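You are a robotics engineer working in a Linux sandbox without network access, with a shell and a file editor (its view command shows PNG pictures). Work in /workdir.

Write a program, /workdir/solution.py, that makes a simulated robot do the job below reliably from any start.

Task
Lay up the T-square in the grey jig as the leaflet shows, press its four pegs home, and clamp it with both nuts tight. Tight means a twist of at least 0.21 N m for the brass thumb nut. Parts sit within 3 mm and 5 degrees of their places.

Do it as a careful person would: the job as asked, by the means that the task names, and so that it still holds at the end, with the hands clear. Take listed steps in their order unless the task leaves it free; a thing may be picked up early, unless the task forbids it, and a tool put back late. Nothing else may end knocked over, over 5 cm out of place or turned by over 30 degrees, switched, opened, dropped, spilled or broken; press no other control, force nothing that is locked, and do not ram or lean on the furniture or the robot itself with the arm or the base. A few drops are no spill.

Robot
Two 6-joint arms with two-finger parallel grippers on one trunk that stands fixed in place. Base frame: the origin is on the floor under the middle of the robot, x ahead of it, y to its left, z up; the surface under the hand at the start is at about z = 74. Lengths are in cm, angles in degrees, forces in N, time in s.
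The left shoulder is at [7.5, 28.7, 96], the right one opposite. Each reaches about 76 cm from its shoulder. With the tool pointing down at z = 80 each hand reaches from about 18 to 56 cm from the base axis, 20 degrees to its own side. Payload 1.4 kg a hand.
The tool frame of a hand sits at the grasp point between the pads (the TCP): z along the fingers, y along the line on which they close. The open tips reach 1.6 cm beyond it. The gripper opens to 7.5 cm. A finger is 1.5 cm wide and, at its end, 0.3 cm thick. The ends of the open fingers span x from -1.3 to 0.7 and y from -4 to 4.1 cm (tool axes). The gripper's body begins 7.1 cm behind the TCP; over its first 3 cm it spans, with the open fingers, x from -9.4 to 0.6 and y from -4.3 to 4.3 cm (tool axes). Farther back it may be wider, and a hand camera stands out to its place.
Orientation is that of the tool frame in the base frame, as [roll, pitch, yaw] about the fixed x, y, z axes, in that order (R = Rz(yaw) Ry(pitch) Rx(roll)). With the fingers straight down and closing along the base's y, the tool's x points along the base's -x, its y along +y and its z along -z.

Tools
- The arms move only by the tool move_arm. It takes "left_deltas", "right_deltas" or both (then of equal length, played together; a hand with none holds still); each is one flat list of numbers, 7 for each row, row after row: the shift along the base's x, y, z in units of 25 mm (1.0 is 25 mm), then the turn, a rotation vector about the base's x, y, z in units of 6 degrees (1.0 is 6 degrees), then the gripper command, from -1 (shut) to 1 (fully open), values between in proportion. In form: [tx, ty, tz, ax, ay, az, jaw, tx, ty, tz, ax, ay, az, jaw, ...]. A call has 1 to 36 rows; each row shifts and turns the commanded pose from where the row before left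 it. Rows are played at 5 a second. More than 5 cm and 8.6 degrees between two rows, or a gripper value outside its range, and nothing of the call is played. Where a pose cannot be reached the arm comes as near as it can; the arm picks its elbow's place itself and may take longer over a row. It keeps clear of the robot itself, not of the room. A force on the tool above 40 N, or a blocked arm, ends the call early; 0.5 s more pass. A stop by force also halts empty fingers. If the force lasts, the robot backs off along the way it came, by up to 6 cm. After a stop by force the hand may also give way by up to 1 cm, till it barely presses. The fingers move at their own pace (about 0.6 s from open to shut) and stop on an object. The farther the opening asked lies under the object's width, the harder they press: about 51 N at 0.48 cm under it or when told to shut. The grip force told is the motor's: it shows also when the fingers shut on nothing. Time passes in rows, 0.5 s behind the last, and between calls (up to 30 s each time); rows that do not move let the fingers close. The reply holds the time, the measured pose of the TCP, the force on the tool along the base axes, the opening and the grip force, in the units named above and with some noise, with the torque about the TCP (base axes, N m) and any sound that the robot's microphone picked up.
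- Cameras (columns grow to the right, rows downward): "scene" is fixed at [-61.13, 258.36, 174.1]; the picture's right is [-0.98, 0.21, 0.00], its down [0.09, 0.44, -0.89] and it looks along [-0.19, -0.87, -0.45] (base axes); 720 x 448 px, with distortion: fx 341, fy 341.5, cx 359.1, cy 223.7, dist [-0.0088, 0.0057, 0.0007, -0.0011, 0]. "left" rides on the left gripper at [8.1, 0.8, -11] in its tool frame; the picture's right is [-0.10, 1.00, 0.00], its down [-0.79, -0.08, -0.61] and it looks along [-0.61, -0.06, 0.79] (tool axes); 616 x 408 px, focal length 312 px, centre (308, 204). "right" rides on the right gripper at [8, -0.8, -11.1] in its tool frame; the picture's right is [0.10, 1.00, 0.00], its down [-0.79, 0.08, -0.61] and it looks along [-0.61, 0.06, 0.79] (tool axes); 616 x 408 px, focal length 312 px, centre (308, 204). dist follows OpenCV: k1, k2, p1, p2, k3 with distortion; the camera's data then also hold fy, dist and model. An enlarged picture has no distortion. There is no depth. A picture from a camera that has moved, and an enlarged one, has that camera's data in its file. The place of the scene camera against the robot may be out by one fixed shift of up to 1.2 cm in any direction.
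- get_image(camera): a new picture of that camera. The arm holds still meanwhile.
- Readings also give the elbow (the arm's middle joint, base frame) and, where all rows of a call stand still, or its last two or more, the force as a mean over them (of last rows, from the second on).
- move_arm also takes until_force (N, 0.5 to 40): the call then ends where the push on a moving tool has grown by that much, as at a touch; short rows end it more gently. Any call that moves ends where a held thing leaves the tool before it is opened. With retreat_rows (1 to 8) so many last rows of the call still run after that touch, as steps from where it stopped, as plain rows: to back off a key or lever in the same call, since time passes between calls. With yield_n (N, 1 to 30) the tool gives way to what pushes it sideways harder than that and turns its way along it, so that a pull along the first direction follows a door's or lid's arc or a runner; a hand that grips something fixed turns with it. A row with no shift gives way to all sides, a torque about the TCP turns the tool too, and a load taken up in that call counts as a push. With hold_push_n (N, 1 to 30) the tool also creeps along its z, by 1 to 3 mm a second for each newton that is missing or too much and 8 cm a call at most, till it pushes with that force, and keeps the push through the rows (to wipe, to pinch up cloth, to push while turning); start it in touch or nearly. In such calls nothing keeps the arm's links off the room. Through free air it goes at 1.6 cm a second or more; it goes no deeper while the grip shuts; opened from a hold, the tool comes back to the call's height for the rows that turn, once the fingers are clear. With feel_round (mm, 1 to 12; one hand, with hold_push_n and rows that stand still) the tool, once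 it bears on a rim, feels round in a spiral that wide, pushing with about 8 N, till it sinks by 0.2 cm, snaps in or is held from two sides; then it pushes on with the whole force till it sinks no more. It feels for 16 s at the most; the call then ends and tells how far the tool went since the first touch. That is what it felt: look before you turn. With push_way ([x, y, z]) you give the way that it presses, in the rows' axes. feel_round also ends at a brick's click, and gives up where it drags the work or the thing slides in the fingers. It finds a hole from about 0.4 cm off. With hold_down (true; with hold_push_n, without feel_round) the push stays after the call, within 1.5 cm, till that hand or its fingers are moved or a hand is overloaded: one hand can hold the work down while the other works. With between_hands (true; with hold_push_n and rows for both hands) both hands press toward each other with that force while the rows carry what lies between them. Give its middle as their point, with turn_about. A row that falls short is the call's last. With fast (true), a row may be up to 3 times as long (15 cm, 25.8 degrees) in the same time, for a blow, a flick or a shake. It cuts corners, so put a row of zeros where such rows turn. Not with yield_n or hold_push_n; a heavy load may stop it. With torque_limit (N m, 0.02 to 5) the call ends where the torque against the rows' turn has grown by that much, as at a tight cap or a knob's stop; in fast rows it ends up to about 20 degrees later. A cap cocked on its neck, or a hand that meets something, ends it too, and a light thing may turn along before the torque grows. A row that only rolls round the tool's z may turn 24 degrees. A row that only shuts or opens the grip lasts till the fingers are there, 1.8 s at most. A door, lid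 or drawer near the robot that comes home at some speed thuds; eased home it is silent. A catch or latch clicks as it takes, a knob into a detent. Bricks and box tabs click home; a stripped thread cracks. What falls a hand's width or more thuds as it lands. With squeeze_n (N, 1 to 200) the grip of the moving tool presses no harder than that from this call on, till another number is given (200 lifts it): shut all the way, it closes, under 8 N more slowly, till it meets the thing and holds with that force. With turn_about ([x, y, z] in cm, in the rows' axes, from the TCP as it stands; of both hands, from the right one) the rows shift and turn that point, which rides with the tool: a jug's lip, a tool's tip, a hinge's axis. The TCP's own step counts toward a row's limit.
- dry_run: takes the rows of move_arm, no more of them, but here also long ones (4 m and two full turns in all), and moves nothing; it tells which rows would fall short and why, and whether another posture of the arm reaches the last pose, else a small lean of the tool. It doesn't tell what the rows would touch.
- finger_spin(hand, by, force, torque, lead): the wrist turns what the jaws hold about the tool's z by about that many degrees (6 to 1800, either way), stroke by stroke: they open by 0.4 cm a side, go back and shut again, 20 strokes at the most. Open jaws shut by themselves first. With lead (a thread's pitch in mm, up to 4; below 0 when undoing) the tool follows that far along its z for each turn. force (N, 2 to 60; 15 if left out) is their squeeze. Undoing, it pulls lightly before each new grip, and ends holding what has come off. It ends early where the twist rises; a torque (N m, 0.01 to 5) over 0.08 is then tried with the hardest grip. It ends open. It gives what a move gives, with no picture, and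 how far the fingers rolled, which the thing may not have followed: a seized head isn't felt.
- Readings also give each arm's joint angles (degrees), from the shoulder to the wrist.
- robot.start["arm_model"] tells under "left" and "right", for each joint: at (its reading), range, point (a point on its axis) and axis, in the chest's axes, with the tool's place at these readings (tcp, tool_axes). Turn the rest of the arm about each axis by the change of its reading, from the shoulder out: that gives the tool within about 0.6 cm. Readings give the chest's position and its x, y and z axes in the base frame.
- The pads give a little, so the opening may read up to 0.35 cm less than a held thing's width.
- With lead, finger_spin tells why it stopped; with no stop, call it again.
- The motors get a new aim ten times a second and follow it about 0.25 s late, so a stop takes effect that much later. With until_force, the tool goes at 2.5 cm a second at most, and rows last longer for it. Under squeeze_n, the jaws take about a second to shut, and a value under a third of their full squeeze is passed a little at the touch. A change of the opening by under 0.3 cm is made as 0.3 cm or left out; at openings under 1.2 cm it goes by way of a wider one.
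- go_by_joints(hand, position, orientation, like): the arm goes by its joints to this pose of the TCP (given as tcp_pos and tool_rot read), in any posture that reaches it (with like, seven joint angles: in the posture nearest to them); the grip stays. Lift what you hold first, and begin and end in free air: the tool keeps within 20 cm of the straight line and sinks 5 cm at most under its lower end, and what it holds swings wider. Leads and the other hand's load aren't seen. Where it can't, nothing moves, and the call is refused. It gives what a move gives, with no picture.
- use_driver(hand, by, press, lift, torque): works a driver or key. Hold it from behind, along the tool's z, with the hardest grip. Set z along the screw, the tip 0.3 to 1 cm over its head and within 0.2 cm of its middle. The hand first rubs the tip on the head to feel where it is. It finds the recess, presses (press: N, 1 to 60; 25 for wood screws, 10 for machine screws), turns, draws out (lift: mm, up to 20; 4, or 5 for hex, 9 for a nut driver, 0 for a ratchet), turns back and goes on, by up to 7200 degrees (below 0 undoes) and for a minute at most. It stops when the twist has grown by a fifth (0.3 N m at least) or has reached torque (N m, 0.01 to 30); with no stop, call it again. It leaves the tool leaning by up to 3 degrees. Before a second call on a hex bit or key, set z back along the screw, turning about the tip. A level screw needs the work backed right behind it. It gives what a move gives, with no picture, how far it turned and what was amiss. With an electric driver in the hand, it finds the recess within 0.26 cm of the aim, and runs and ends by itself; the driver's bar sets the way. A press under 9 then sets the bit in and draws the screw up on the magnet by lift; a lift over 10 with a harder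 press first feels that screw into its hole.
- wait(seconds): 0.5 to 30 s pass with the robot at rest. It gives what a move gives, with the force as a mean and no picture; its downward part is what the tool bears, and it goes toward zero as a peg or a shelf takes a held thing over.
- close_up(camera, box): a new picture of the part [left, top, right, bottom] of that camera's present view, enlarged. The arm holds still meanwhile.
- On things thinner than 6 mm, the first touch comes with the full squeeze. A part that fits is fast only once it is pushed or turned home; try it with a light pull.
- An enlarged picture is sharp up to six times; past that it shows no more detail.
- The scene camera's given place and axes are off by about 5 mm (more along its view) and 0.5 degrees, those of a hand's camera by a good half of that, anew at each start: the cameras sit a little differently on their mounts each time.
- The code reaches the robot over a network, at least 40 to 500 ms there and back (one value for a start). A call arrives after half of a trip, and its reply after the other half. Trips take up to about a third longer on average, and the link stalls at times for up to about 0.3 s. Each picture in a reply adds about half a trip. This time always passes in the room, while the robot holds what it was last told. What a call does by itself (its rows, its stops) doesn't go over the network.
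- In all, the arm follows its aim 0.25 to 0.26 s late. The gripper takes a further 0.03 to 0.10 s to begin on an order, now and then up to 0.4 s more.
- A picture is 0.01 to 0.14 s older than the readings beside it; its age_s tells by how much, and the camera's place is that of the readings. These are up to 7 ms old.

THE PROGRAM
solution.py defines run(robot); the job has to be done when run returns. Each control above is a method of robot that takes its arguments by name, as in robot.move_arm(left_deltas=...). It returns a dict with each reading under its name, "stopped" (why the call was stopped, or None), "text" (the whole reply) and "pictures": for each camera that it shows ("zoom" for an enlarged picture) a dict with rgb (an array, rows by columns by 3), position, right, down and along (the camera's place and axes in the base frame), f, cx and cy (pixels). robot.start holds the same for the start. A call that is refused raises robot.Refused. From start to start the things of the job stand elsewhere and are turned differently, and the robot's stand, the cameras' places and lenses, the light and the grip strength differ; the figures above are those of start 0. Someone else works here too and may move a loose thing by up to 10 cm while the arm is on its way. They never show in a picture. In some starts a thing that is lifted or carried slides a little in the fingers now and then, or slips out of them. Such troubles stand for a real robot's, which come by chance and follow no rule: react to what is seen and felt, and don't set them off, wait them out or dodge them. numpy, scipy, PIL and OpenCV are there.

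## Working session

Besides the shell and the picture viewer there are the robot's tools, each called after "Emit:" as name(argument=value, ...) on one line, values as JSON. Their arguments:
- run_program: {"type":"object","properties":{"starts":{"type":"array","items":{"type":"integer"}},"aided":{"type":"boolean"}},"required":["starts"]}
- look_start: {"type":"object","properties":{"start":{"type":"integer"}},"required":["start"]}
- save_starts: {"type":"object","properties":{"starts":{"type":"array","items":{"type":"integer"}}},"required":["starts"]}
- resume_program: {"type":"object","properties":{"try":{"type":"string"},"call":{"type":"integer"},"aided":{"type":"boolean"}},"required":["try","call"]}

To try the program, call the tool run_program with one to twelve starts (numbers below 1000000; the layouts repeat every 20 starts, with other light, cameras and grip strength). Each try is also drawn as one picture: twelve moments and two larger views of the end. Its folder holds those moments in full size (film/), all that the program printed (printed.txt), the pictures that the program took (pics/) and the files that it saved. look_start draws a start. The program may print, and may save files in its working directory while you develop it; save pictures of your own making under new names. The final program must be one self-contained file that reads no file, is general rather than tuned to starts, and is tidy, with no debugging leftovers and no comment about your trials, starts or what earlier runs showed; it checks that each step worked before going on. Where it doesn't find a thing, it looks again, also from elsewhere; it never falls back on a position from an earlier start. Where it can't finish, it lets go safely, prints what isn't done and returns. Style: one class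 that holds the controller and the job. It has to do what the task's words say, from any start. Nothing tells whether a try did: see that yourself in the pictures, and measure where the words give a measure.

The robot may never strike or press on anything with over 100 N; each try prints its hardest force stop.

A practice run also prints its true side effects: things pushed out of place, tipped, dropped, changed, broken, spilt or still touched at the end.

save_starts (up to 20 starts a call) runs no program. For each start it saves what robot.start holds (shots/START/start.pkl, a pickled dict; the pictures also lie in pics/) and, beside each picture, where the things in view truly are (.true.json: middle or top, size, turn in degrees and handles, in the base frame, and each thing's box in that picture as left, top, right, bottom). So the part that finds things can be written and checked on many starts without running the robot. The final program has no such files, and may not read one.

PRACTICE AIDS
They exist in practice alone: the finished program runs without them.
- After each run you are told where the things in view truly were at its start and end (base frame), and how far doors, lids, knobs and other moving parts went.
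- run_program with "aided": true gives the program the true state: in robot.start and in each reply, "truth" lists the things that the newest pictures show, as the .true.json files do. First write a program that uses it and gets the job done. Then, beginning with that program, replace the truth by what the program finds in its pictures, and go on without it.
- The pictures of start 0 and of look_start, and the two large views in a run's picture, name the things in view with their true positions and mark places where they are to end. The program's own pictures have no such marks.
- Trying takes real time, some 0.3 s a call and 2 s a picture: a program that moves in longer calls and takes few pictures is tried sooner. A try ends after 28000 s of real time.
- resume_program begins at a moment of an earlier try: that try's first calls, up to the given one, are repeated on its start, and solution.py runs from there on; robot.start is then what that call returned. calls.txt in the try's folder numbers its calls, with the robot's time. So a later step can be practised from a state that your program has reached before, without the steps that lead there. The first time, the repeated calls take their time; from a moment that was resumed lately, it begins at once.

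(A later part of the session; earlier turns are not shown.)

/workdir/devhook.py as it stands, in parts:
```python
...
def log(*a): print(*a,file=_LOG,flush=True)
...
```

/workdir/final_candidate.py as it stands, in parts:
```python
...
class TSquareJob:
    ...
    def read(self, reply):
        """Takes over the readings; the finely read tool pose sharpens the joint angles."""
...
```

Emit:
run_program(starts=[244,245,246,247,248,249,250,251,252,253,254,255])

```text
start 244: the program ran to its end; ended at 1564 s after 1048 calls; force stops 0; side effects: none; picture: runs/068_start244/film.png
truly, at the start (base frame, cm): dark head cheek middle [54.5, 24.0, 76.3], turned -90.0 degrees; long stem middle [70.9, -6.5, 76.0], turned -90.0 degrees; red head cheek middle [54.5, 32.0, 76.1], turned -90.0 degrees; clamping bar middle [57.5, 16.2, 76.4], turned -90.0 degrees; filler block middle [67.5, -29.0, 76.0], turned -90.0 degrees; filler block middle [67.5, -37.0, 76.0], turned -90.0 degrees; brass thumb nut middle [49.5, -29.0, 75.6], turned -90.0 degrees; brass thumb nut middle [49.5, -37.0, 75.6], turned -90.0 degrees; birch peg middle [58.0, -27.5, 76.3], turned -90.0 degrees; birch peg middle [58.0, -32.0, 76.3], turned -90.0 degrees; birch peg middle [58.0, -36.5, 76.3], turned -90.0 degrees; birch peg middle [58.0, -41.0, 76.3], turned -90.0 degrees; squaring jig middle [54.3, -6.5, 78.4], turned -90.0 degrees; square board middle [58.5, -5.0, 74.9], turned -90.0 degrees
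truly, at the end (base frame, cm): dark head cheek middle [54.4, 4.9, 78.0], turned -90.0 degrees; long stem middle [54.3, -7.2, 78.7], turned -90.0 degrees; red head cheek middle [54.3, 4.9, 79.2], turned -90.0 degrees; clamping bar middle [54.2, 5.0, 80.1], turned -90.0 degrees; filler block middle [59.1, 4.9, 78.7], turned -90.0 degrees; filler block middle [49.6, 4.9, 78.6], turned -90.0 degrees; brass thumb nut middle [64.1, 4.9, 81.5], turned -45.0 degrees; brass thumb nut middle [44.5, 5.0, 81.4], turned 92.0 degrees; birch peg middle [59.1, 4.9, 79.3], turned -48.0 degrees; birch peg middle [55.4, 4.9, 79.2], turned -48.0 degrees; birch peg middle [53.3, 4.9, 79.2], turned -47.0 degrees; birch peg middle [49.6, 4.9, 79.3], turned -17.0 degrees; squaring jig middle [54.3, -6.5, 78.4], turned -90.0 degrees; square board middle [58.5, -5.0, 74.9], turned -90.0 degrees
While trying to set the far nut on: the nut is not where it was.
While trying to set the far nut on: the nut does not lie flat in its place.
The T-square is laid up, pegged and clamped.

start 245: the program ran to its end; ended at 1993 s after 1089 calls; force stops 0; side effects: none; picture: runs/068_start245/film.png
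truly, at the start (base frame, cm): dark head cheek middle [54.5, 24.0, 76.3], turned -90.0 degrees; long stem middle [70.9, -6.5, 76.0], turned -90.0 degrees; red head cheek middle [54.5, 32.0, 76.1], turned -90.0 degrees; clamping bar middle [57.5, 16.2, 76.4], turned -90.0 degrees; filler block middle [67.5, -29.0, 76.0], turned -90.0 degrees; filler block middle [67.5, -37.0, 76.0], turned -90.0 degrees; brass thumb nut middle [49.5, -29.0, 75.6], turned -90.0 degrees; brass thumb nut middle [49.5, -37.0, 75.6], turned -90.0 degrees; birch peg middle [58.0, -27.5, 76.3], turned -90.0 degrees; birch peg middle [58.0, -32.0, 76.3], turned -90.0 degrees; birch peg middle [58.0, -36.5, 76.3], turned -90.0 degrees; birch peg middle [58.0, -41.0, 76.3], turned -90.0 degrees; squaring jig middle [54.3, -6.5, 78.4], turned -90.0 degrees; square board middle [58.5, -5.0, 74.9], turned -90.0 degrees
truly, at the end (base frame, cm): dark head cheek middle [54.3, 4.7, 78.0], turned -90.0 degrees; long stem middle [54.3, -7.4, 78.7], turned -90.0 degrees; red head cheek middle [54.3, 4.7, 79.2], turned -90.0 degrees; clamping bar middle [54.2, 4.7, 80.1], turned -90.0 degrees; filler block middle [59.1, 4.7, 78.7], turned -90.0 degrees; filler block middle [49.5, 4.7, 78.6], turned -90.0 degrees; brass thumb nut middle [64.1, 4.8, 81.5], turned -36.0 degrees; brass thumb nut middle [44.5, 4.7, 81.4], turned 88.0 degrees; birch peg middle [59.0, 4.7, 79.2], turned -47.0 degrees; birch peg middle [55.3, 4.7, 79.2], turned -47.0 degrees; birch peg middle [53.2, 4.7, 79.3], turned -46.0 degrees; birch peg middle [49.5, 4.7, 79.2], turned -16.0 degrees; squaring jig middle [54.3, -6.8, 78.4], turned -90.0 degrees; square board middle [58.5, -5.0, 74.9], turned -90.0 degrees
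The T-square is laid up, pegged and clamped.

start 246: the program ran to its end; ended at 1700 s after 1033 calls; force stops 0; side effects: none; picture: runs/068_start246/film.png
truly, at the start (base frame, cm): dark head cheek middle [54.5, 24.0, 76.3], turned -90.0 degrees; long stem middle [70.9, -6.5, 76.0], turned -90.0 degrees; red head cheek middle [54.5, 32.0, 76.1], turned -90.0 degrees; clamping bar middle [57.5, 16.2, 76.4], turned -90.0 degrees; filler block middle [67.5, -29.0, 76.0], turned -90.0 degrees; filler block middle [67.5, -37.0, 76.0], turned -90.0 degrees; brass thumb nut middle [49.5, -29.0, 75.6], turned -90.0 degrees; brass thumb nut middle [49.5, -37.0, 75.6], turned -90.0 degrees; birch peg middle [58.0, -27.5, 76.3], turned -90.0 degrees; birch peg middle [58.0, -32.0, 76.3], turned -90.0 degrees; birch peg middle [58.0, -36.5, 76.3], turned -90.0 degrees; birch peg middle [58.0, -41.0, 76.3], turned -90.0 degrees; squaring jig middle [54.3, -6.5, 78.4], turned -90.0 degrees; square board middle [58.5, -5.0, 74.9], turned -90.0 degrees
truly, at the end (base frame, cm): dark head cheek middle [54.3, 4.7, 78.0], turned -90.0 degrees; long stem middle [54.2, -7.4, 78.7], turned -90.0 degrees; red head cheek middle [54.2, 4.7, 79.2], turned -90.0 degrees; clamping bar middle [54.2, 4.6, 80.1], turned -90.0 degrees; filler block middle [59.0, 4.7, 78.7], turned -90.0 degrees; filler block middle [49.5, 4.7, 78.6], turned -91.0 degrees; brass thumb nut middle [64.0, 4.7, 81.5], turned -36.0 degrees; brass thumb nut middle [44.4, 4.8, 81.4], turned 84.0 degrees; birch peg middle [59.0, 4.7, 79.3], turned -48.0 degrees; birch peg middle [55.3, 4.7, 79.3], turned -48.0 degrees; birch peg middle [53.2, 4.7, 79.2], turned -46.0 degrees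; birch peg middle [49.5, 4.7, 79.2], turned -16.0 degrees; squaring jig middle [54.2, -6.8, 78.4], turned -90.0 degrees; square board middle [58.5, -5.0, 74.9], turned -90.0 degrees
The T-square is laid up, pegged and clamped.

start 247: the program ran to its end; ended at 1958 s after 1057 calls; force stops 0; side effects: none; picture: runs/068_start247/film.png
truly, at the start (base frame, cm): dark head cheek middle [54.5, 24.0, 76.3], turned -90.0 degrees; long stem middle [70.9, -6.5, 76.0], turned -90.0 degrees; red head cheek middle [54.5, 32.0, 76.1], turned -90.0 degrees; clamping bar middle [57.5, 16.2, 76.4], turned -90.0 degrees; filler block middle [67.5, -29.0, 76.0], turned -90.0 degrees; filler block middle [67.5, -37.0, 76.0], turned -90.0 degrees; brass thumb nut middle [49.5, -29.0, 75.6], turned -90.0 degrees; brass thumb nut middle [49.5, -37.0, 75.6], turned -90.0 degrees; birch peg middle [58.0, -27.5, 76.3], turned -90.0 degrees; birch peg middle [58.0, -32.0, 76.3], turned -90.0 degrees; birch peg middle [58.0, -36.5, 76.3], turned -90.0 degrees; birch peg middle [58.0, -41.0, 76.3], turned -90.0 degrees; squaring jig middle [54.3, -6.5, 78.4], turned -90.0 degrees; square board middle [58.5, -5.0, 74.9], turned -90.0 degrees
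truly, at the end (base frame, cm): dark head cheek middle [54.1, 4.7, 78.0], turned -91.0 degrees; long stem middle [53.9, -7.4, 78.7], turned -91.0 degrees; red head cheek middle [54.1, 4.7, 79.2], turned -91.0 degrees; clamping bar middle [54.0, 4.6, 80.1], turned -91.0 degrees; filler block middle [58.9, 4.6, 78.7], turned -91.0 degrees; filler block middle [49.3, 4.7, 78.7], turned -91.0 degrees; brass thumb nut middle [63.9, 4.6, 81.5], turned -51.0 degrees; brass thumb nut middle [44.3, 4.8, 81.4], turned 89.0 degrees; birch peg middle [58.9, 4.6, 79.2], turned -52.0 degrees; birch peg middle [55.2, 4.7, 79.2], turned -50.0 degrees; birch peg middle [53.1, 4.7, 79.2], turned -48.0 degrees; birch peg middle [49.3, 4.7, 79.2], turned -18.0 degrees; squaring jig middle [54.0, -6.8, 78.4], turned -91.0 degrees; square board middle [58.5, -5.0, 74.9], turned -90.0 degrees
The T-square is laid up, pegged and clamped.

start 248: the program ran to its end; ended at 1840 s after 1220 calls; force stops 0; side effects: none; picture: runs/068_start248/film.png
truly, at the start (base frame, cm): dark head cheek middle [54.5, 24.0, 76.3], turned -90.0 degrees; long stem middle [70.9, -6.5, 76.0], turned -90.0 degrees; red head cheek middle [54.5, 32.0, 76.1], turned -90.0 degrees; clamping bar middle [57.5, 16.2, 76.4], turned -90.0 degrees; filler block middle [67.5, -29.0, 76.0], turned -90.0 degrees; filler block middle [67.5, -37.0, 76.0], turned -90.0 degrees; brass thumb nut middle [49.5, -29.0, 75.6], turned -90.0 degrees; brass thumb nut middle [49.5, -37.0, 75.6], turned -90.0 degrees; birch peg middle [58.0, -32.0, 76.3], turned -90.0 degrees; birch peg middle [58.0, -36.5, 76.3], turned -90.0 degrees; birch peg middle [58.0, -41.0, 76.3], turned -90.0 degrees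; squaring jig middle [54.3, -6.5, 78.4], turned -90.0 degrees; square board middle [58.5, -5.0, 74.9], turned -90.0 degrees
truly, at the end (base frame, cm): dark head cheek middle [54.3, 4.8, 78.0], turned -91.0 degrees; long stem middle [54.2, -7.3, 78.7], turned -91.0 degrees; red head cheek middle [54.3, 4.8, 79.2], turned -91.0 degrees; clamping bar middle [54.2, 4.8, 80.1], turned -91.0 degrees; filler block middle [59.1, 4.8, 78.7], turned -91.0 degrees; filler block middle [49.5, 4.9, 78.6], turned -91.0 degrees; brass thumb nut middle [64.1, 4.7, 81.5], turned -22.0 degrees; brass thumb nut middle [44.5, 5.0, 81.4], turned 87.0 degrees; birch peg middle [59.1, 4.8, 79.3], turned -48.0 degrees; birch peg middle [55.4, 4.8, 79.2], turned -50.0 degrees; birch peg middle [53.3, 4.8, 79.3], turned -47.0 degrees; birch peg middle [49.6, 4.9, 79.2], turned -16.0 degrees; squaring jig middle [54.2, -6.6, 78.4], turned -91.0 degrees; square board middle [58.5, -5.0, 74.9], turned -90.0 degrees
While trying to set peg 2 in: the peg does not come into line over its place.
The T-square is laid up, pegged and clamped.

start 249: the program ran to its end; ended at 1570 s after 1094 calls; force stops 0; side effects: none; picture: runs/068_start249/film.png
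truly, at the start (base frame, cm): dark head cheek middle [54.5, 24.0, 76.3], turned -90.0 degrees; long stem middle [70.9, -6.5, 76.0], turned -90.0 degrees; red head cheek middle [54.5, 32.0, 76.1], turned -90.0 degrees; clamping bar middle [57.5, 16.2, 76.4], turned -90.0 degrees; filler block middle [67.5, -29.0, 76.0], turned -90.0 degrees; filler block middle [67.5, -37.0, 76.0], turned -90.0 degrees; brass thumb nut middle [49.5, -29.0, 75.6], turned -90.0 degrees; brass thumb nut middle [49.5, -37.0, 75.6], turned -90.0 degrees; birch peg middle [58.0, -32.0, 76.3], turned -90.0 degrees; birch peg middle [58.0, -36.5, 76.3], turned -90.0 degrees; birch peg middle [58.0, -41.0, 76.3], turned -90.0 degrees; squaring jig middle [54.3, -6.5, 78.4], turned -90.0 degrees; square board middle [58.5, -5.0, 74.9], turned -90.0 degrees
truly, at the end (base frame, cm): dark head cheek middle [54.2, 4.9, 78.0], turned -90.0 degrees; long stem middle [54.2, -7.2, 78.7], turned -90.0 degrees; red head cheek middle [54.2, 4.9, 79.2], turned -90.0 degrees; clamping bar middle [54.1, 5.0, 80.1], turned -90.0 degrees; filler block middle [59.0, 4.8, 78.7], turned -90.0 degrees; filler block middle [49.5, 4.9, 78.6], turned -90.0 degrees; brass thumb nut middle [64.0, 4.9, 81.5], turned -44.0 degrees; brass thumb nut middle [44.4, 5.0, 81.4], turned 89.0 degrees; birch peg middle [59.0, 4.8, 79.2], turned -48.0 degrees; birch peg middle [55.3, 4.9, 79.2], turned -47.0 degrees; birch peg middle [53.2, 4.9, 79.2], turned -46.0 degrees; birch peg middle [49.5, 4.9, 79.2], turned -16.0 degrees; squaring jig middle [54.1, -6.6, 78.4], turned -90.0 degrees; square board middle [58.5, -5.0, 74.9], turned -90.0 degrees
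While trying to lay the far filler: the jig is not where it was.
While trying to make the far nut snug: a move ended early: stopped in row 8 (left hand): the held thing left the tool; the commanded pose is now the measured one.
The T-square is laid up, pegged and clamped.

start 250: the program ran to its end; ended at 1941 s after 1178 calls; force stops 0; side effects: none; picture: runs/068_start250/film.png
truly, at the start (base frame, cm): dark head cheek middle [54.5, 24.0, 76.3], turned -90.0 degrees; long stem middle [70.9, -6.5, 76.0], turned -90.0 degrees; red head cheek middle [54.5, 32.0, 76.1], turned -90.0 degrees; clamping bar middle [57.5, 16.2, 76.4], turned -90.0 degrees; filler block middle [67.5, -29.0, 76.0], turned -90.0 degrees; filler block middle [67.5, -37.0, 76.0], turned -90.0 degrees; brass thumb nut middle [49.5, -29.0, 75.6], turned -90.0 degrees; brass thumb nut middle [49.5, -37.0, 75.6], turned -90.0 degrees; birch peg middle [58.0, -27.5, 76.3], turned -90.0 degrees; birch peg middle [58.0, -32.0, 76.3], turned -90.0 degrees; birch peg middle [58.0, -36.5, 76.3], turned -90.0 degrees; birch peg middle [58.0, -41.0, 76.3], turned -90.0 degrees; squaring jig middle [54.3, -6.5, 78.4], turned -90.0 degrees; square board middle [58.5, -5.0, 74.9], turned -90.0 degrees
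truly, at the end (base frame, cm): dark head cheek middle [54.2, 4.9, 78.0], turned -90.0 degrees; long stem middle [54.2, -7.2, 78.7], turned -90.0 degrees; red head cheek middle [54.2, 4.9, 79.2], turned -90.0 degrees; clamping bar middle [54.1, 4.9, 80.1], turned -90.0 degrees; filler block middle [59.0, 4.9, 78.7], turned -90.0 degrees; filler block middle [49.4, 4.9, 78.6], turned -90.0 degrees; brass thumb nut middle [64.0, 4.9, 81.5], turned -24.0 degrees; brass thumb nut middle [44.4, 5.0, 81.4], turned 99.0 degrees; birch peg middle [59.0, 4.9, 79.2], turned -44.0 degrees; birch peg middle [55.2, 4.9, 79.2], turned -31.0 degrees; birch peg middle [53.1, 4.9, 79.2], turned -61.0 degrees; birch peg middle [49.4, 4.9, 79.2], turned -16.0 degrees; squaring jig middle [54.2, -6.6, 78.4], turned -90.0 degrees; square board middle [58.5, -5.0, 74.9], turned -90.0 degrees
While trying to lay the near filler: the filler does not lie flat in its place.
While trying to lay the near filler: the filler does not lie flat in its place.
While trying to lay the near filler: the filler does not lie flat in its place.
While trying to set peg 1 in: a move ended early: a row fell short.
The T-square is laid up, pegged and clamped.

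start 251: the program ran to its end; ended at 2109 s after 1245 calls; force stops 0; side effects: none; picture: runs/068_start251/film.png
truly, at the start (base frame, cm): dark head cheek middle [54.5, 24.0, 76.3], turned -90.0 degrees; long stem middle [70.9, -6.5, 76.0], turned -90.0 degrees; red head cheek middle [54.5, 32.0, 76.1], turned -90.0 degrees; clamping bar middle [57.5, 16.2, 76.4], turned -90.0 degrees; filler block middle [67.5, -29.0, 76.0], turned -90.0 degrees; filler block middle [67.5, -37.0, 76.0], turned -90.0 degrees; brass thumb nut middle [49.5, -29.0, 75.6], turned -90.0 degrees; brass thumb nut middle [49.5, -37.0, 75.6], turned -90.0 degrees; birch peg middle [58.0, -27.5, 76.3], turned -90.0 degrees; birch peg middle [58.0, -32.0, 76.3], turned -90.0 degrees; birch peg middle [58.0, -36.5, 76.3], turned -90.0 degrees; birch peg middle [58.0, -41.0, 76.3], turned -90.0 degrees; squaring jig middle [54.3, -6.5, 78.4], turned -90.0 degrees; square board middle [58.5, -5.0, 74.9], turned -90.0 degrees
truly, at the end (base frame, cm): dark head cheek middle [54.4, 4.7, 78.0], turned -91.0 degrees; long stem middle [54.2, -7.4, 78.7], turned -91.0 degrees; red head cheek middle [54.3, 4.7, 79.2], turned -90.0 degrees; clamping bar middle [54.2, 4.7, 80.1], turned -91.0 degrees; filler block middle [59.1, 4.7, 78.7], turned -91.0 degrees; filler block middle [49.6, 4.8, 78.6], turned -91.0 degrees; brass thumb nut middle [64.1, 4.6, 81.5], turned -17.0 degrees; brass thumb nut middle [44.5, 4.8, 81.4], turned -92.0 degrees; birch peg middle [59.1, 4.7, 79.2], turned -47.0 degrees; birch peg middle [55.4, 4.7, 79.2], turned -29.0 degrees; birch peg middle [53.3, 4.7, 79.2], turned -33.0 degrees; birch peg middle [49.6, 4.8, 79.2], turned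 -16.0 degrees; squaring jig middle [54.2, -6.8, 78.4], turned -91.0 degrees; square board middle [58.5, -5.0, 74.9], turned -90.0 degrees
While trying to set peg 1 in: a move ended early: a row fell short.
While trying to set peg 2 in: the peg stands on the edge of its hole.
While trying to set the near nut on: the nut does not lie flat in its place.
The T-square is laid up, pegged and clamped.

start 252: the program ran to its end; ended at 1947 s after 1038 calls; force stops 0; side effects: none; picture: runs/068_start252/film.png
truly, at the start (base frame, cm): dark head cheek middle [54.5, 24.0, 76.3], turned -90.0 degrees; long stem middle [70.9, -6.5, 76.0], turned -90.0 degrees; red head cheek middle [54.5, 32.0, 76.1], turned -90.0 degrees; clamping bar middle [57.5, 16.2, 76.4], turned -90.0 degrees; filler block middle [67.5, -29.0, 76.0], turned -90.0 degrees; filler block middle [67.5, -37.0, 76.0], turned -90.0 degrees; brass thumb nut middle [49.5, -29.0, 75.6], turned -90.0 degrees; brass thumb nut middle [49.5, -37.0, 75.6], turned -90.0 degrees; birch peg middle [58.0, -27.5, 76.3], turned -90.0 degrees; birch peg middle [58.0, -32.0, 76.3], turned -90.0 degrees; birch peg middle [58.0, -36.5, 76.3], turned -90.0 degrees; birch peg middle [58.0, -41.0, 76.3], turned -90.0 degrees; squaring jig middle [54.3, -6.5, 78.4], turned -90.0 degrees; square board middle [58.5, -5.0, 74.9], turned -90.0 degrees
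truly, at the end (base frame, cm): dark head cheek middle [54.1, 4.9, 78.0], turned -90.0 degrees; long stem middle [54.0, -7.2, 78.7], turned -90.0 degrees; red head cheek middle [54.0, 4.9, 79.2], turned -90.0 degrees; clamping bar middle [54.0, 4.8, 80.1], turned -90.0 degrees; filler block middle [58.8, 4.9, 78.7], turned -90.0 degrees; filler block middle [49.3, 4.9, 78.6], turned -91.0 degrees; brass thumb nut middle [63.9, 4.9, 81.5], turned -9.0 degrees; brass thumb nut middle [44.3, 5.0, 81.4], turned 90.0 degrees; birch peg middle [58.8, 4.9, 79.2], turned -46.0 degrees; birch peg middle [55.1, 4.9, 79.2], turned -45.0 degrees; birch peg middle [53.0, 4.9, 79.2], turned -46.0 degrees; birch peg middle [49.3, 4.9, 79.2], turned -16.0 degrees; squaring jig middle [54.0, -6.6, 78.4], turned -90.0 degrees; square board middle [58.5, -5.0, 74.9], turned -90.0 degrees
The T-square is laid up, pegged and clamped.

start 253: the program ran to its end; ended at 1620 s after 1083 calls; force stops 0; side effects: none; picture: runs/068_start253/film.png
truly, at the start (base frame, cm): dark head cheek middle [54.5, 24.0, 76.3], turned -90.0 degrees; long stem middle [70.9, -6.5, 76.0], turned -90.0 degrees; red head cheek middle [54.5, 32.0, 76.1], turned -90.0 degrees; clamping bar middle [57.5, 16.2, 76.4], turned -90.0 degrees; filler block middle [67.5, -37.0, 76.0], turned -90.0 degrees; brass thumb nut middle [49.5, -29.0, 75.6], turned -90.0 degrees; brass thumb nut middle [49.5, -37.0, 75.6], turned -90.0 degrees; birch peg middle [58.0, -36.5, 76.3], turned -90.0 degrees; birch peg middle [58.0, -41.0, 76.3], turned -90.0 degrees; squaring jig middle [54.3, -6.5, 78.4], turned -90.0 degrees; square board middle [58.5, -5.0, 74.9], turned -90.0 degrees
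truly, at the end (base frame, cm): dark head cheek middle [54.1, 4.7, 78.0], turned -91.0 degrees; long stem middle [53.9, -7.4, 78.7], turned -90.0 degrees; red head cheek middle [54.0, 4.7, 79.2], turned -91.0 degrees; clamping bar middle [54.0, 4.8, 80.1], turned -90.0 degrees; filler block middle [58.8, 4.7, 78.7], turned -91.0 degrees; filler block middle [49.3, 4.8, 78.6], turned -91.0 degrees; brass thumb nut middle [63.9, 4.7, 81.5], turned 15.0 degrees; brass thumb nut middle [44.3, 4.8, 81.4], turned -172.0 degrees; birch peg middle [58.8, 4.7, 79.2], turned -43.0 degrees; birch peg middle [55.1, 4.7, 79.2], turned -42.0 degrees; birch peg middle [53.0, 4.7, 79.2], turned -58.0 degrees; birch peg middle [49.3, 4.8, 79.2], turned -14.0 degrees; squaring jig middle [54.0, -6.8, 78.4], turned -91.0 degrees; square board middle [58.5, -5.0, 74.9], turned -90.0 degrees
While trying to set peg 3 in: the peg is not where it was.
While trying to set the near nut on: the nut does not lie flat in its place.
The T-square is laid up, pegged and clamped.

start 254: the program ran to its end; ended at 1816 s after 1065 calls; force stops 0; side effects: none; picture: runs/068_start254/film.png
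truly, at the start (base frame, cm): dark head cheek middle [54.5, 24.0, 76.3], turned -90.0 degrees; long stem middle [70.9, -6.5, 76.0], turned -90.0 degrees; red head cheek middle [54.5, 32.0, 76.1], turned -90.0 degrees; clamping bar middle [57.5, 16.2, 76.4], turned -90.0 degrees; filler block middle [67.5, -29.0, 76.0], turned -90.0 degrees; filler block middle [67.5, -37.0, 76.0], turned -90.0 degrees; brass thumb nut middle [49.5, -29.0, 75.6], turned -90.0 degrees; brass thumb nut middle [49.5, -37.0, 75.6], turned -90.0 degrees; birch peg middle [58.0, -36.5, 76.3], turned -90.0 degrees; birch peg middle [58.0, -41.0, 76.3], turned -90.0 degrees; squaring jig middle [54.3, -6.5, 78.4], turned -90.0 degrees; square board middle [58.5, -5.0, 74.9], turned -90.0 degrees
truly, at the end (base frame, cm): dark head cheek middle [54.4, 4.8, 78.0], turned -90.0 degrees; long stem middle [54.3, -7.3, 78.7], turned -90.0 degrees; red head cheek middle [54.4, 4.8, 79.2], turned -90.0 degrees; clamping bar middle [54.3, 4.8, 80.1], turned -91.0 degrees; filler block middle [59.1, 4.7, 78.7], turned -90.0 degrees; filler block middle [49.6, 4.8, 78.6], turned -91.0 degrees; brass thumb nut middle [64.1, 4.8, 81.5], turned -19.0 degrees; brass thumb nut middle [44.5, 4.9, 81.4], turned 87.0 degrees; birch peg middle [59.1, 4.8, 79.2], turned -47.0 degrees; birch peg middle [55.4, 4.8, 79.2], turned -47.0 degrees; birch peg middle [53.3, 4.8, 79.2], turned -46.0 degrees; birch peg middle [49.6, 4.8, 79.2], turned -16.0 degrees; squaring jig middle [54.3, -6.7, 78.4], turned -90.0 degrees; square board middle [58.5, -5.0, 74.9], turned -90.0 degrees
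The T-square is laid up, pegged and clamped.

start 255: the program ran to its end; ended at 1830 s after 1056 calls; force stops 0; side effects: none; picture: runs/068_start255/film.png
truly, at the start (base frame, cm): dark head cheek middle [54.5, 24.0, 76.3], turned -90.0 degrees; long stem middle [70.9, -6.5, 76.0], turned -90.0 degrees; red head cheek middle [54.5, 32.0, 76.1], turned -90.0 degrees; clamping bar middle [57.5, 16.2, 76.4], turned -90.0 degrees; filler block middle [67.5, -37.0, 76.0], turned -90.0 degrees; brass thumb nut middle [49.5, -29.0, 75.6], turned -90.0 degrees; brass thumb nut middle [49.5, -37.0, 75.6], turned -90.0 degrees; birch peg middle [58.0, -32.0, 76.3], turned -90.0 degrees; birch peg middle [58.0, -36.5, 76.3], turned -90.0 degrees; birch peg middle [58.0, -41.0, 76.3], turned -90.0 degrees; squaring jig middle [54.3, -6.5, 78.4], turned -90.0 degrees; square board middle [58.5, -5.0, 74.9], turned -90.0 degrees
truly, at the end (base frame, cm): dark head cheek middle [54.0, 4.8, 78.0], turned -90.0 degrees; long stem middle [53.9, -7.3, 78.7], turned -90.0 degrees; red head cheek middle [54.0, 4.8, 79.2], turned -90.0 degrees; clamping bar middle [53.9, 4.8, 80.1], turned -90.0 degrees; filler block middle [58.7, 4.8, 78.7], turned -90.0 degrees; filler block middle [49.2, 4.8, 78.6], turned -90.0 degrees; brass thumb nut middle [63.7, 4.8, 81.5], turned 44.0 degrees; brass thumb nut middle [44.1, 4.9, 81.4], turned 169.0 degrees; birch peg middle [58.7, 4.8, 79.2], turned -41.0 degrees; birch peg middle [55.0, 4.8, 79.2], turned -41.0 degrees; birch peg middle [52.9, 4.8, 79.3], turned -57.0 degrees; birch peg middle [49.2, 4.8, 79.2], turned -13.0 degrees; squaring jig middle [53.9, -6.7, 78.4], turned -90.0 degrees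; square board middle [58.5, -5.0, 74.9], turned -90.0 degrees
While trying to lay the red cheek: a move ended early: stopped in row 13 (left hand): the held thing left the tool; the commanded pose is now the measured one.
The T-square is laid up, pegged and clamped.
```

```bash
cd /workdir; grep -h -B3 "MISHAP" runs/068_start25[01]/log.txt runs/068_start249/log.txt runs/068_start248/log.txt | cut -c1-230; cat tq.py | head -30
```

```text
   see [264] r jig 0.81/7 [-0.09 -0.04 -0.25 -0.15  0.27  0.03]
   see [264] r filler 0.75/7 [ 0.03  0.   -0.03  0.05 -0.18 -0.01]
  off_seat filler [0.04 0.76] [-0.01  0.03  0.74 -0.04 -0.38 -0.11]
!! MISHAP 264 RuntimeError('the filler does not lie flat in its place') ['lay_filler', 'lay', 'insert']
--
   see [283] r jig 0.81/7 [-0.1  -0.06 -0.24 -0.2   0.24  0.01]
   see [283] r filler 0.76/7 [ 0.05 -0.   -0.05  0.11 -0.29  0.  ]
  off_seat filler [0.04 0.74] [-0.04 -0.01  0.71 -0.15 -0.59 -0.05]
!! MISHAP 283 RuntimeError('the filler does not lie flat in its place') ['lay_filler', 'lay', 'insert']
--
   see [308] r jig 0.78/7 [-0.06 -0.06 -0.23 -0.22  0.21  0.06]
   see [308] r filler 0.77/7 [ 0.04 -0.   -0.04  0.12 -0.2  -0.05]
  off_seat filler [0.05 0.72] [-0.04 -0.02  0.7   0.15 -0.32 -0.32]
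!! MISHAP 308 RuntimeError('the filler does not lie flat in its place') ['lay_filler', 'lay', 'insert']
--
  off_seat peg [0.05 1.13] [-0.05 -0.01  1.13  0.35  0.59  0.34]
  IN peg [ 4.72 11.48  2.85] 45.0 
   [reach] 469 right hand out of reach, approached as far as the arm can row 1 (row 1: the arm can't take that pose from this posture; short by 0.0 cm and 3.0 degrees)
!! MISHAP 470 RuntimeError('a move ended early: a row fell short') ['set_peg', 'g', 'drive', 'release', 'set_jaw', 'play']
--
  off_seat peg [0.03 1.24] [-0.03 -0.    1.24  0.63 -0.11 -0.03]
  IN peg [ 4.73 11.47  2.85] 45.0 
   [reach] 373 right hand out of reach, approached as far as the arm can row 1 (row 1: the arm can't take that pose from this posture; short by 0.0 cm and 3.0 degrees)
!! MISHAP 374 RuntimeError('a move ended early: a row fell short') ['set_peg', 'g', 'drive', 'release', 'set_jaw', 'play']
--
  line_up calls 420-467 70s 0.9979184981246186
   see [470] r jig 0.64/7 [-0.06 -0.   -0.13 -0.08  0.16  0.13]
  off_seat peg [0.18 1.72] [-0.18 -0.01  1.72 -0.22 -0.02  0.  ]
!! MISHAP 470 RuntimeError('the peg stands on the edge of its hole') ['set_peg']
--
   see [850] r jig 0.65/7 [ 0.02 -0.05 -0.18 -0.18  0.01  0.07]
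   see [850] r nut 0.76/7 [ 0.01  0.   -0.01 -0.02  0.22 -0.37]
  off_seat nut [0.09 0.73] [-0.    0.09  0.73  1.05  0.29  1.05]
!! MISHAP 850 RuntimeError('the nut does not lie flat in its place') ['lay', 'insert']
--
   see [204] r jig 0.77/7 [-0.11  0.14  0.08  0.02 -0.02  0.23]
   see [204] r filler 0.81/7 [ 0.01 -0.   -0.01  0.02  0.02  0.01]
   see [210] r jig 0.48/7 [ 0.08  0.02 -0.04  0.21  0.07  0.22]
!! MISHAP 210 RuntimeError('the jig is not where it was') ['lay_filler', 'lay', 'insert', 'g', 'line_up', 'see_work', 'see_jig', 'jig_move']
--
## STEP 23 make the far nut snug cpu 128 real 06:47:27 rss 324
   see [994] l nut 0.87/3 [ 0.18  0.24 -0.   -0.13 -0.14  3.86]
   [stop] 998 stopped in row 8 (left hand): the held thing left the tool; the commanded pose is now the measured one
!! MISHAP 999 RuntimeError('a move ended early: stopped in row 8 (left hand): the held thing left the tool; the commanded pose is now the measured one') ['run_down', 'work_nut', 'stroke', '_swing', 'swing', 'play']
--
   see [511] r jig 0.73/7 [ 0.   -0.02 -0.01 -0.09  0.15  0.11]
   see [513] l jig 0.68/7 [-0.09  0.07 -0.31 -0.74  0.71  0.33]
   see [513, 511] l peg 0.85/7 [ 0.    0.   -0.02 -0.08 -0.23  0.04]
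!! MISHAP 513 RuntimeError('the peg does not come into line over its place') ['set_peg', 'g', 'line_up']
import sys,re,glob
for d in sorted(glob.glob('runs/'+sys.argv[1])):
    L=open(d+'/log.txt').read()
    out=[]
    for nm in ('tighten the far','tighten the near'):
        seg=L[L.index(nm):]; seg=seg[:seg.index('== checkpoint')]
        sw=[l.split() for l in seg.split('\n') if l.startswith('   sw')]
        t=[float(x[-1]) for x in sw]
        out.append(f"{len(t)} st, {sw[0][2]}+{sw[-1][4]} first {t[:3]} last {t[-3:]}")
    print(d[-3:],'crack' in L,*out,sep=' | ')
```

```bash
cd /workdir; awk '/STEP 6 /,/STEP 7 /' runs/068_start250/log.txt | grep -v "see.*jig\|search" | cut -c1-150 | head -70
```

```text
## STEP 6 lay the near filler cpu 49 real 06:09:50 rss 330
  IN stem [ 0.   -0.6   3.55] 90.0 [ 0.   11.4   3.55]
   see [228] r stem 0.92/3 [ 0.03 -0.01 -0.01  0.01  0.   -0.35]
  IN stem [ 0.01 -0.57  3.55] 89.65 [ 0.08 11.43  3.55]
  grip filler 0.7 right [-0.2   0.    0.04] 34 at [ 66.  -37.2  75.8] 0
   see [232] r filler 0.79/7 [ 0.38 -0.02  0.3  -0.11 -0.17 -0.17]
   see [235] r filler 0.70/7 [-0.23  0.23 -0.28 -0.07  0.4   0.07]
  pick calls 228-247 35s
   see [249] r filler 0.80/7 [-0.23  0.02 -0.05  0.21 -0.42  0.11]
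   see [254] r filler 0.78/7 [ 0.02 -0.   -0.03  0.06 -0.07  0.2 ]
   see [259] r filler 0.79/7 [ 0.   -0.    0.   -0.03 -0.03  0.03]
  line_up calls 249-259 14s 1.1358694948926176
   see [264] r filler 0.75/7 [ 0.03  0.   -0.03  0.05 -0.18 -0.01]
  off_seat filler [0.04 0.76] [-0.01  0.03  0.74 -0.04 -0.38 -0.11]
!! MISHAP 264 RuntimeError('the filler does not lie flat in its place') ['lay_filler', 'lay', 'insert']
   see [272] r filler 0.81/7 [-0.03  0.    0.03 -0.09  0.08 -0.04]
   see [278] r filler 0.80/7 [-0.   -0.    0.   -0.01 -0.04 -0.04]
  line_up calls 267-278 10s 0.9517679653616405
   see [283] r filler 0.76/7 [ 0.05 -0.   -0.05  0.11 -0.29  0.  ]
  off_seat filler [0.04 0.74] [-0.04 -0.01  0.71 -0.15 -0.59 -0.05]
!! MISHAP 283 RuntimeError('the filler does not lie flat in its place') ['lay_filler', 'lay', 'insert']
   see [291] r filler 0.80/7 [-0.04  0.    0.04 -0.14  0.21 -0.04]
   see [297] r filler 0.76/7 [-0.    0.    0.01 -0.08 -0.04  0.01]
   see [303] r filler 0.77/7 [ 0.   -0.   -0.   -0.04 -0.06  0.01]
  line_up calls 286-303 18s 1.0967141193130554
   see [308] r filler 0.77/7 [ 0.04 -0.   -0.04  0.12 -0.2  -0.05]
  off_seat filler [0.05 0.72] [-0.04 -0.02  0.7   0.15 -0.32 -0.32]
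!! MISHAP 308 RuntimeError('the filler does not lie flat in its place') ['lay_filler', 'lay', 'insert']
  put_back calls 311-317 14s
  IN stem [ 0.01 -0.57  3.55] 89.65 [ 0.08 11.43  3.55]
   see [321] r stem 0.93/3 [-0.   -0.02 -0.01  0.01  0.    0.1 ]
  IN stem [ 0.02 -0.57  3.55] 89.75 [ 0.08 11.43  3.55]
  grip filler 0.69 right [-0.2   0.    0.04] 34 at [ 66.15 -36.99  75.82] 0
   see [325] r filler 0.81/7 [ 0.07 -0.38  0.06 -0.03 -0.25  0.07]
   see [328] r filler 0.71/7 [-0.04  0.03 -0.   -0.17 -0.05  0.01]
  pick calls 321-333 22s
   see [335] r filler 0.75/7 [-0.04  0.01 -0.04 -0.04 -0.06 -0.07]
   see [340] r filler 0.74/7 [ 0.02 -0.   -0.03 -0.24  0.05  0.17]
   see [347] r filler 0.79/7 [-0.   -0.    0.    0.   -0.    0.05]
   see [355] r filler 0.78/7 [-0.    0.    0.   -0.   -0.01 -0.01]
  line_up calls 335-355 29s 1.1200504392135442
   see [360] r filler 0.69/7 [ 0.03  0.   -0.05  0.11  0.17  0.1 ]
  off_seat filler [0.06 0.15] [ 0.05  0.01  0.14 -0.29  0.32 -0.43]
   see [366] r filler 0.88/3 [ 0.02  0.01 -0.01  0.    0.   -0.35]
  off_seat filler [ 0.04 -0.01] [ 0.02  0.01 -0.01  0.    0.   -0.35]
  IN filler [-4.79 11.51  3.55] -0.35 
== checkpoint 07 call 366 t 582.2
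## STEP 7 see that the stem is still at its stop cpu 63 real 06:14:55 rss 330
```

```bash
cd /workdir; python - <<'P'
import glob
for d in sorted(glob.glob('runs/068_*')):
    L=open(d+'/log.txt').read(); out=[]
    for nm in ('tighten the near','tighten the far','try the near'):
        seg=L[L.index(nm):]; seg=seg[:seg.index('== checkpoint')]
        sw=[l.split() for l in seg.split('\n') if l.startswith('   sw')]
        t=[float(x[-1]) for x in sw]
        out.append(f"{len(t)} st, turn {sw[0][4]}->{sw[-1][4]} last {t[-2:]}")
    print(d[-3:],'crack' in L,'thud' in L,L.count("['heard: snap']"),*out,sep=' | ')
P
```

```text
244 | False | False | 4 | 20 st, turn 0.2->49.9 last [0.44, 0.51] | 25 st, turn 0.2->65.0 last [0.49, 0.5] | 4 st, turn 0.0->0.8 last [0.48, 0.53]
245 | False | False | 4 | 22 st, turn 0.0->57.6 last [0.46, 0.5] | 23 st, turn -0.0->61.0 last [0.46, 0.51] | 4 st, turn -0.2->0.8 last [0.48, 0.64]
246 | False | False | 4 | 35 st, turn 0.3->88.8 last [0.43, 0.55] | 18 st, turn -0.4->45.7 last [0.46, 0.51] | 4 st, turn -0.0->1.2 last [0.43, 0.55]
247 | False | False | 4 | 36 st, turn 0.3->86.6 last [0.44, 0.54] | 27 st, turn 0.6->68.5 last [0.49, 0.52] | 4 st, turn -0.5->0.2 last [0.41, 0.56]
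248 | False | False | 4 | 20 st, turn -0.0->49.5 last [0.47, 0.5] | 30 st, turn 0.4->80.7 last [0.43, 0.53] | 4 st, turn -0.2->0.4 last [0.43, 0.62]
249 | False | False | 4 | 33 st, turn 0.3->84.9 last [0.49, 0.59] | 25 st, turn 0.5->62.2 last [0.48, 0.54] | 3 st, turn -0.6->-0.2 last [0.38, 0.54]
250 | False | False | 4 | 32 st, turn 0.2->74.7 last [0.41, 0.51] | 31 st, turn 0.7->83.6 last [0.49, 0.52] | 4 st, turn 0.1->0.9 last [0.47, 0.55]
251 | False | False | 4 | 20 st, turn 0.0->51.6 last [0.49, 0.52] | 27 st, turn 0.5->71.0 last [0.49, 0.51] | 3 st, turn -0.6->-0.1 last [0.35, 0.52]
252 | False | False | 4 | 21 st, turn 0.1->54.8 last [0.43, 0.52] | 24 st, turn 0.6->64.9 last [0.41, 0.51] | 5 st, turn -0.4->1.9 last [0.47, 0.73]
253 | False | False | 4 | 19 st, turn 0.0->48.8 last [0.44, 0.54] | 52 st, turn 0.2->11.6 last [0.46, 0.56] | 4 st, turn 0.2->0.9 last [0.49, 0.62]
254 | False | False | 4 | 22 st, turn 0.2->52.5 last [0.48, 0.52] | 28 st, turn 0.2->76.3 last [0.46, 0.53] | 4 st, turn -0.1->0.9 last [0.44, 0.52]
255 | False | False | 4 | 22 st, turn 0.4->54.7 last [0.41, 0.51] | 58 st, turn 0.3->35.6 last [0.45, 0.52] | 5 st, turn 1.5->5.8 last [0.39, 0.6]
```

View /workdir/runs/068_start255/film.png

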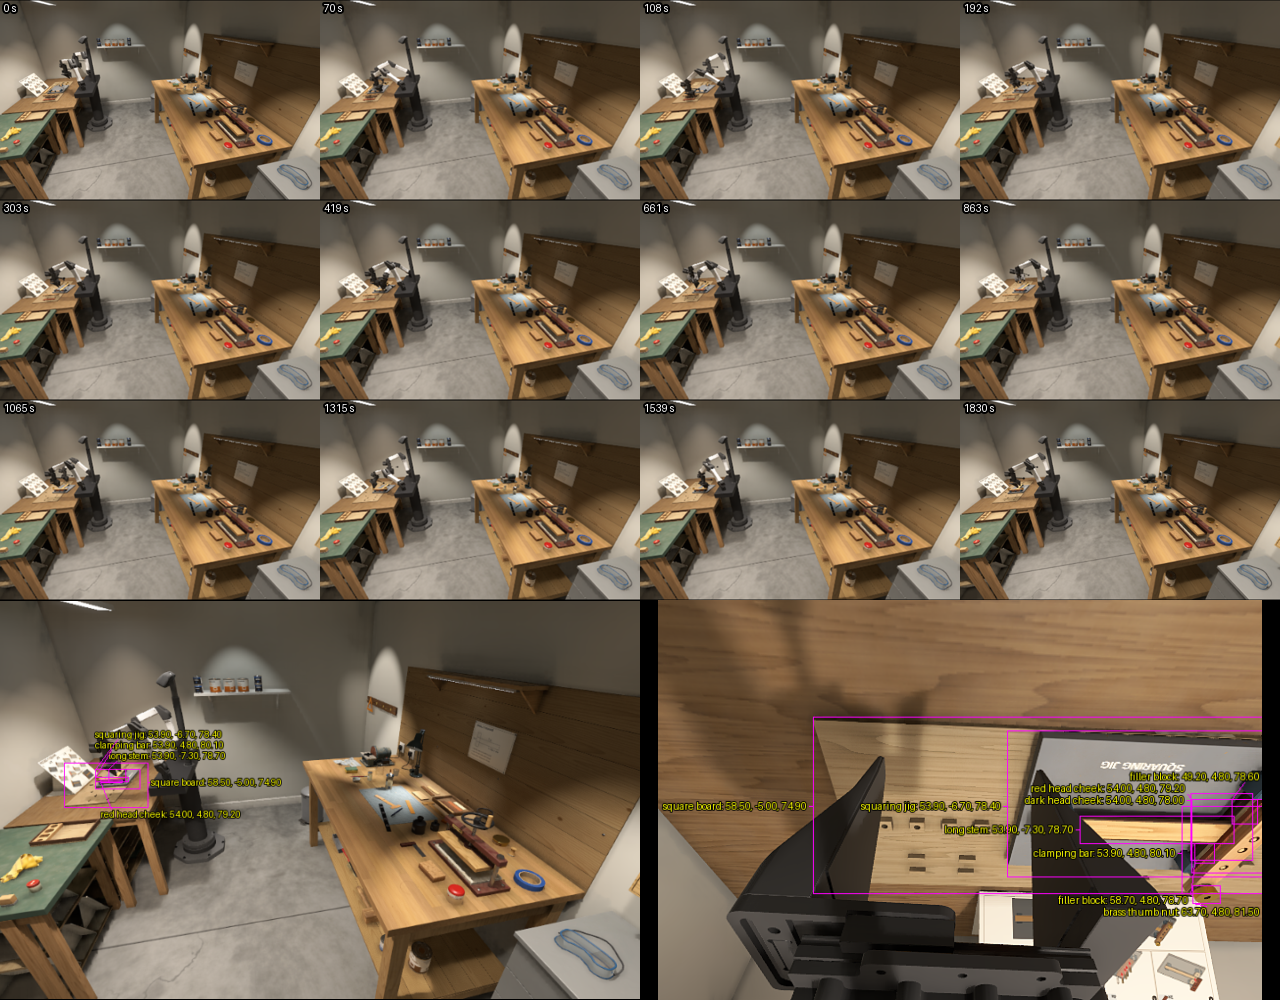

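```bash
cd /workdir; cat src/[a-h]_*.py > solution.py; cmp solution.py final_candidate.py && echo same; python -m py_compile solution.py && wc -l solution.py; grep -n "open(\|pickle\|truth\|log(\|STATE\|import os\|time\." solution.py; grep -n -i "trial\|earlier run\|start [0-9]\|debug\|todo" solution.py; grep -n "^class \|^def run\|print(" solution.py; awk 'length>120' solution.py | wc -l
```

```text
same
1959 solution.py
325:    red, green, blue = np.log(picture["rgb"].astype(np.float32) + 25).transpose(2, 0, 1)
781:class TSquareJob:
1941:                print(f"While trying to {name}: {mishap}.")
1955:        print("Not done: " + "; ".join(undone) + "." if undone else "The T-square is laid up, pegged and clamped.")
1958:def run(robot):
0
```

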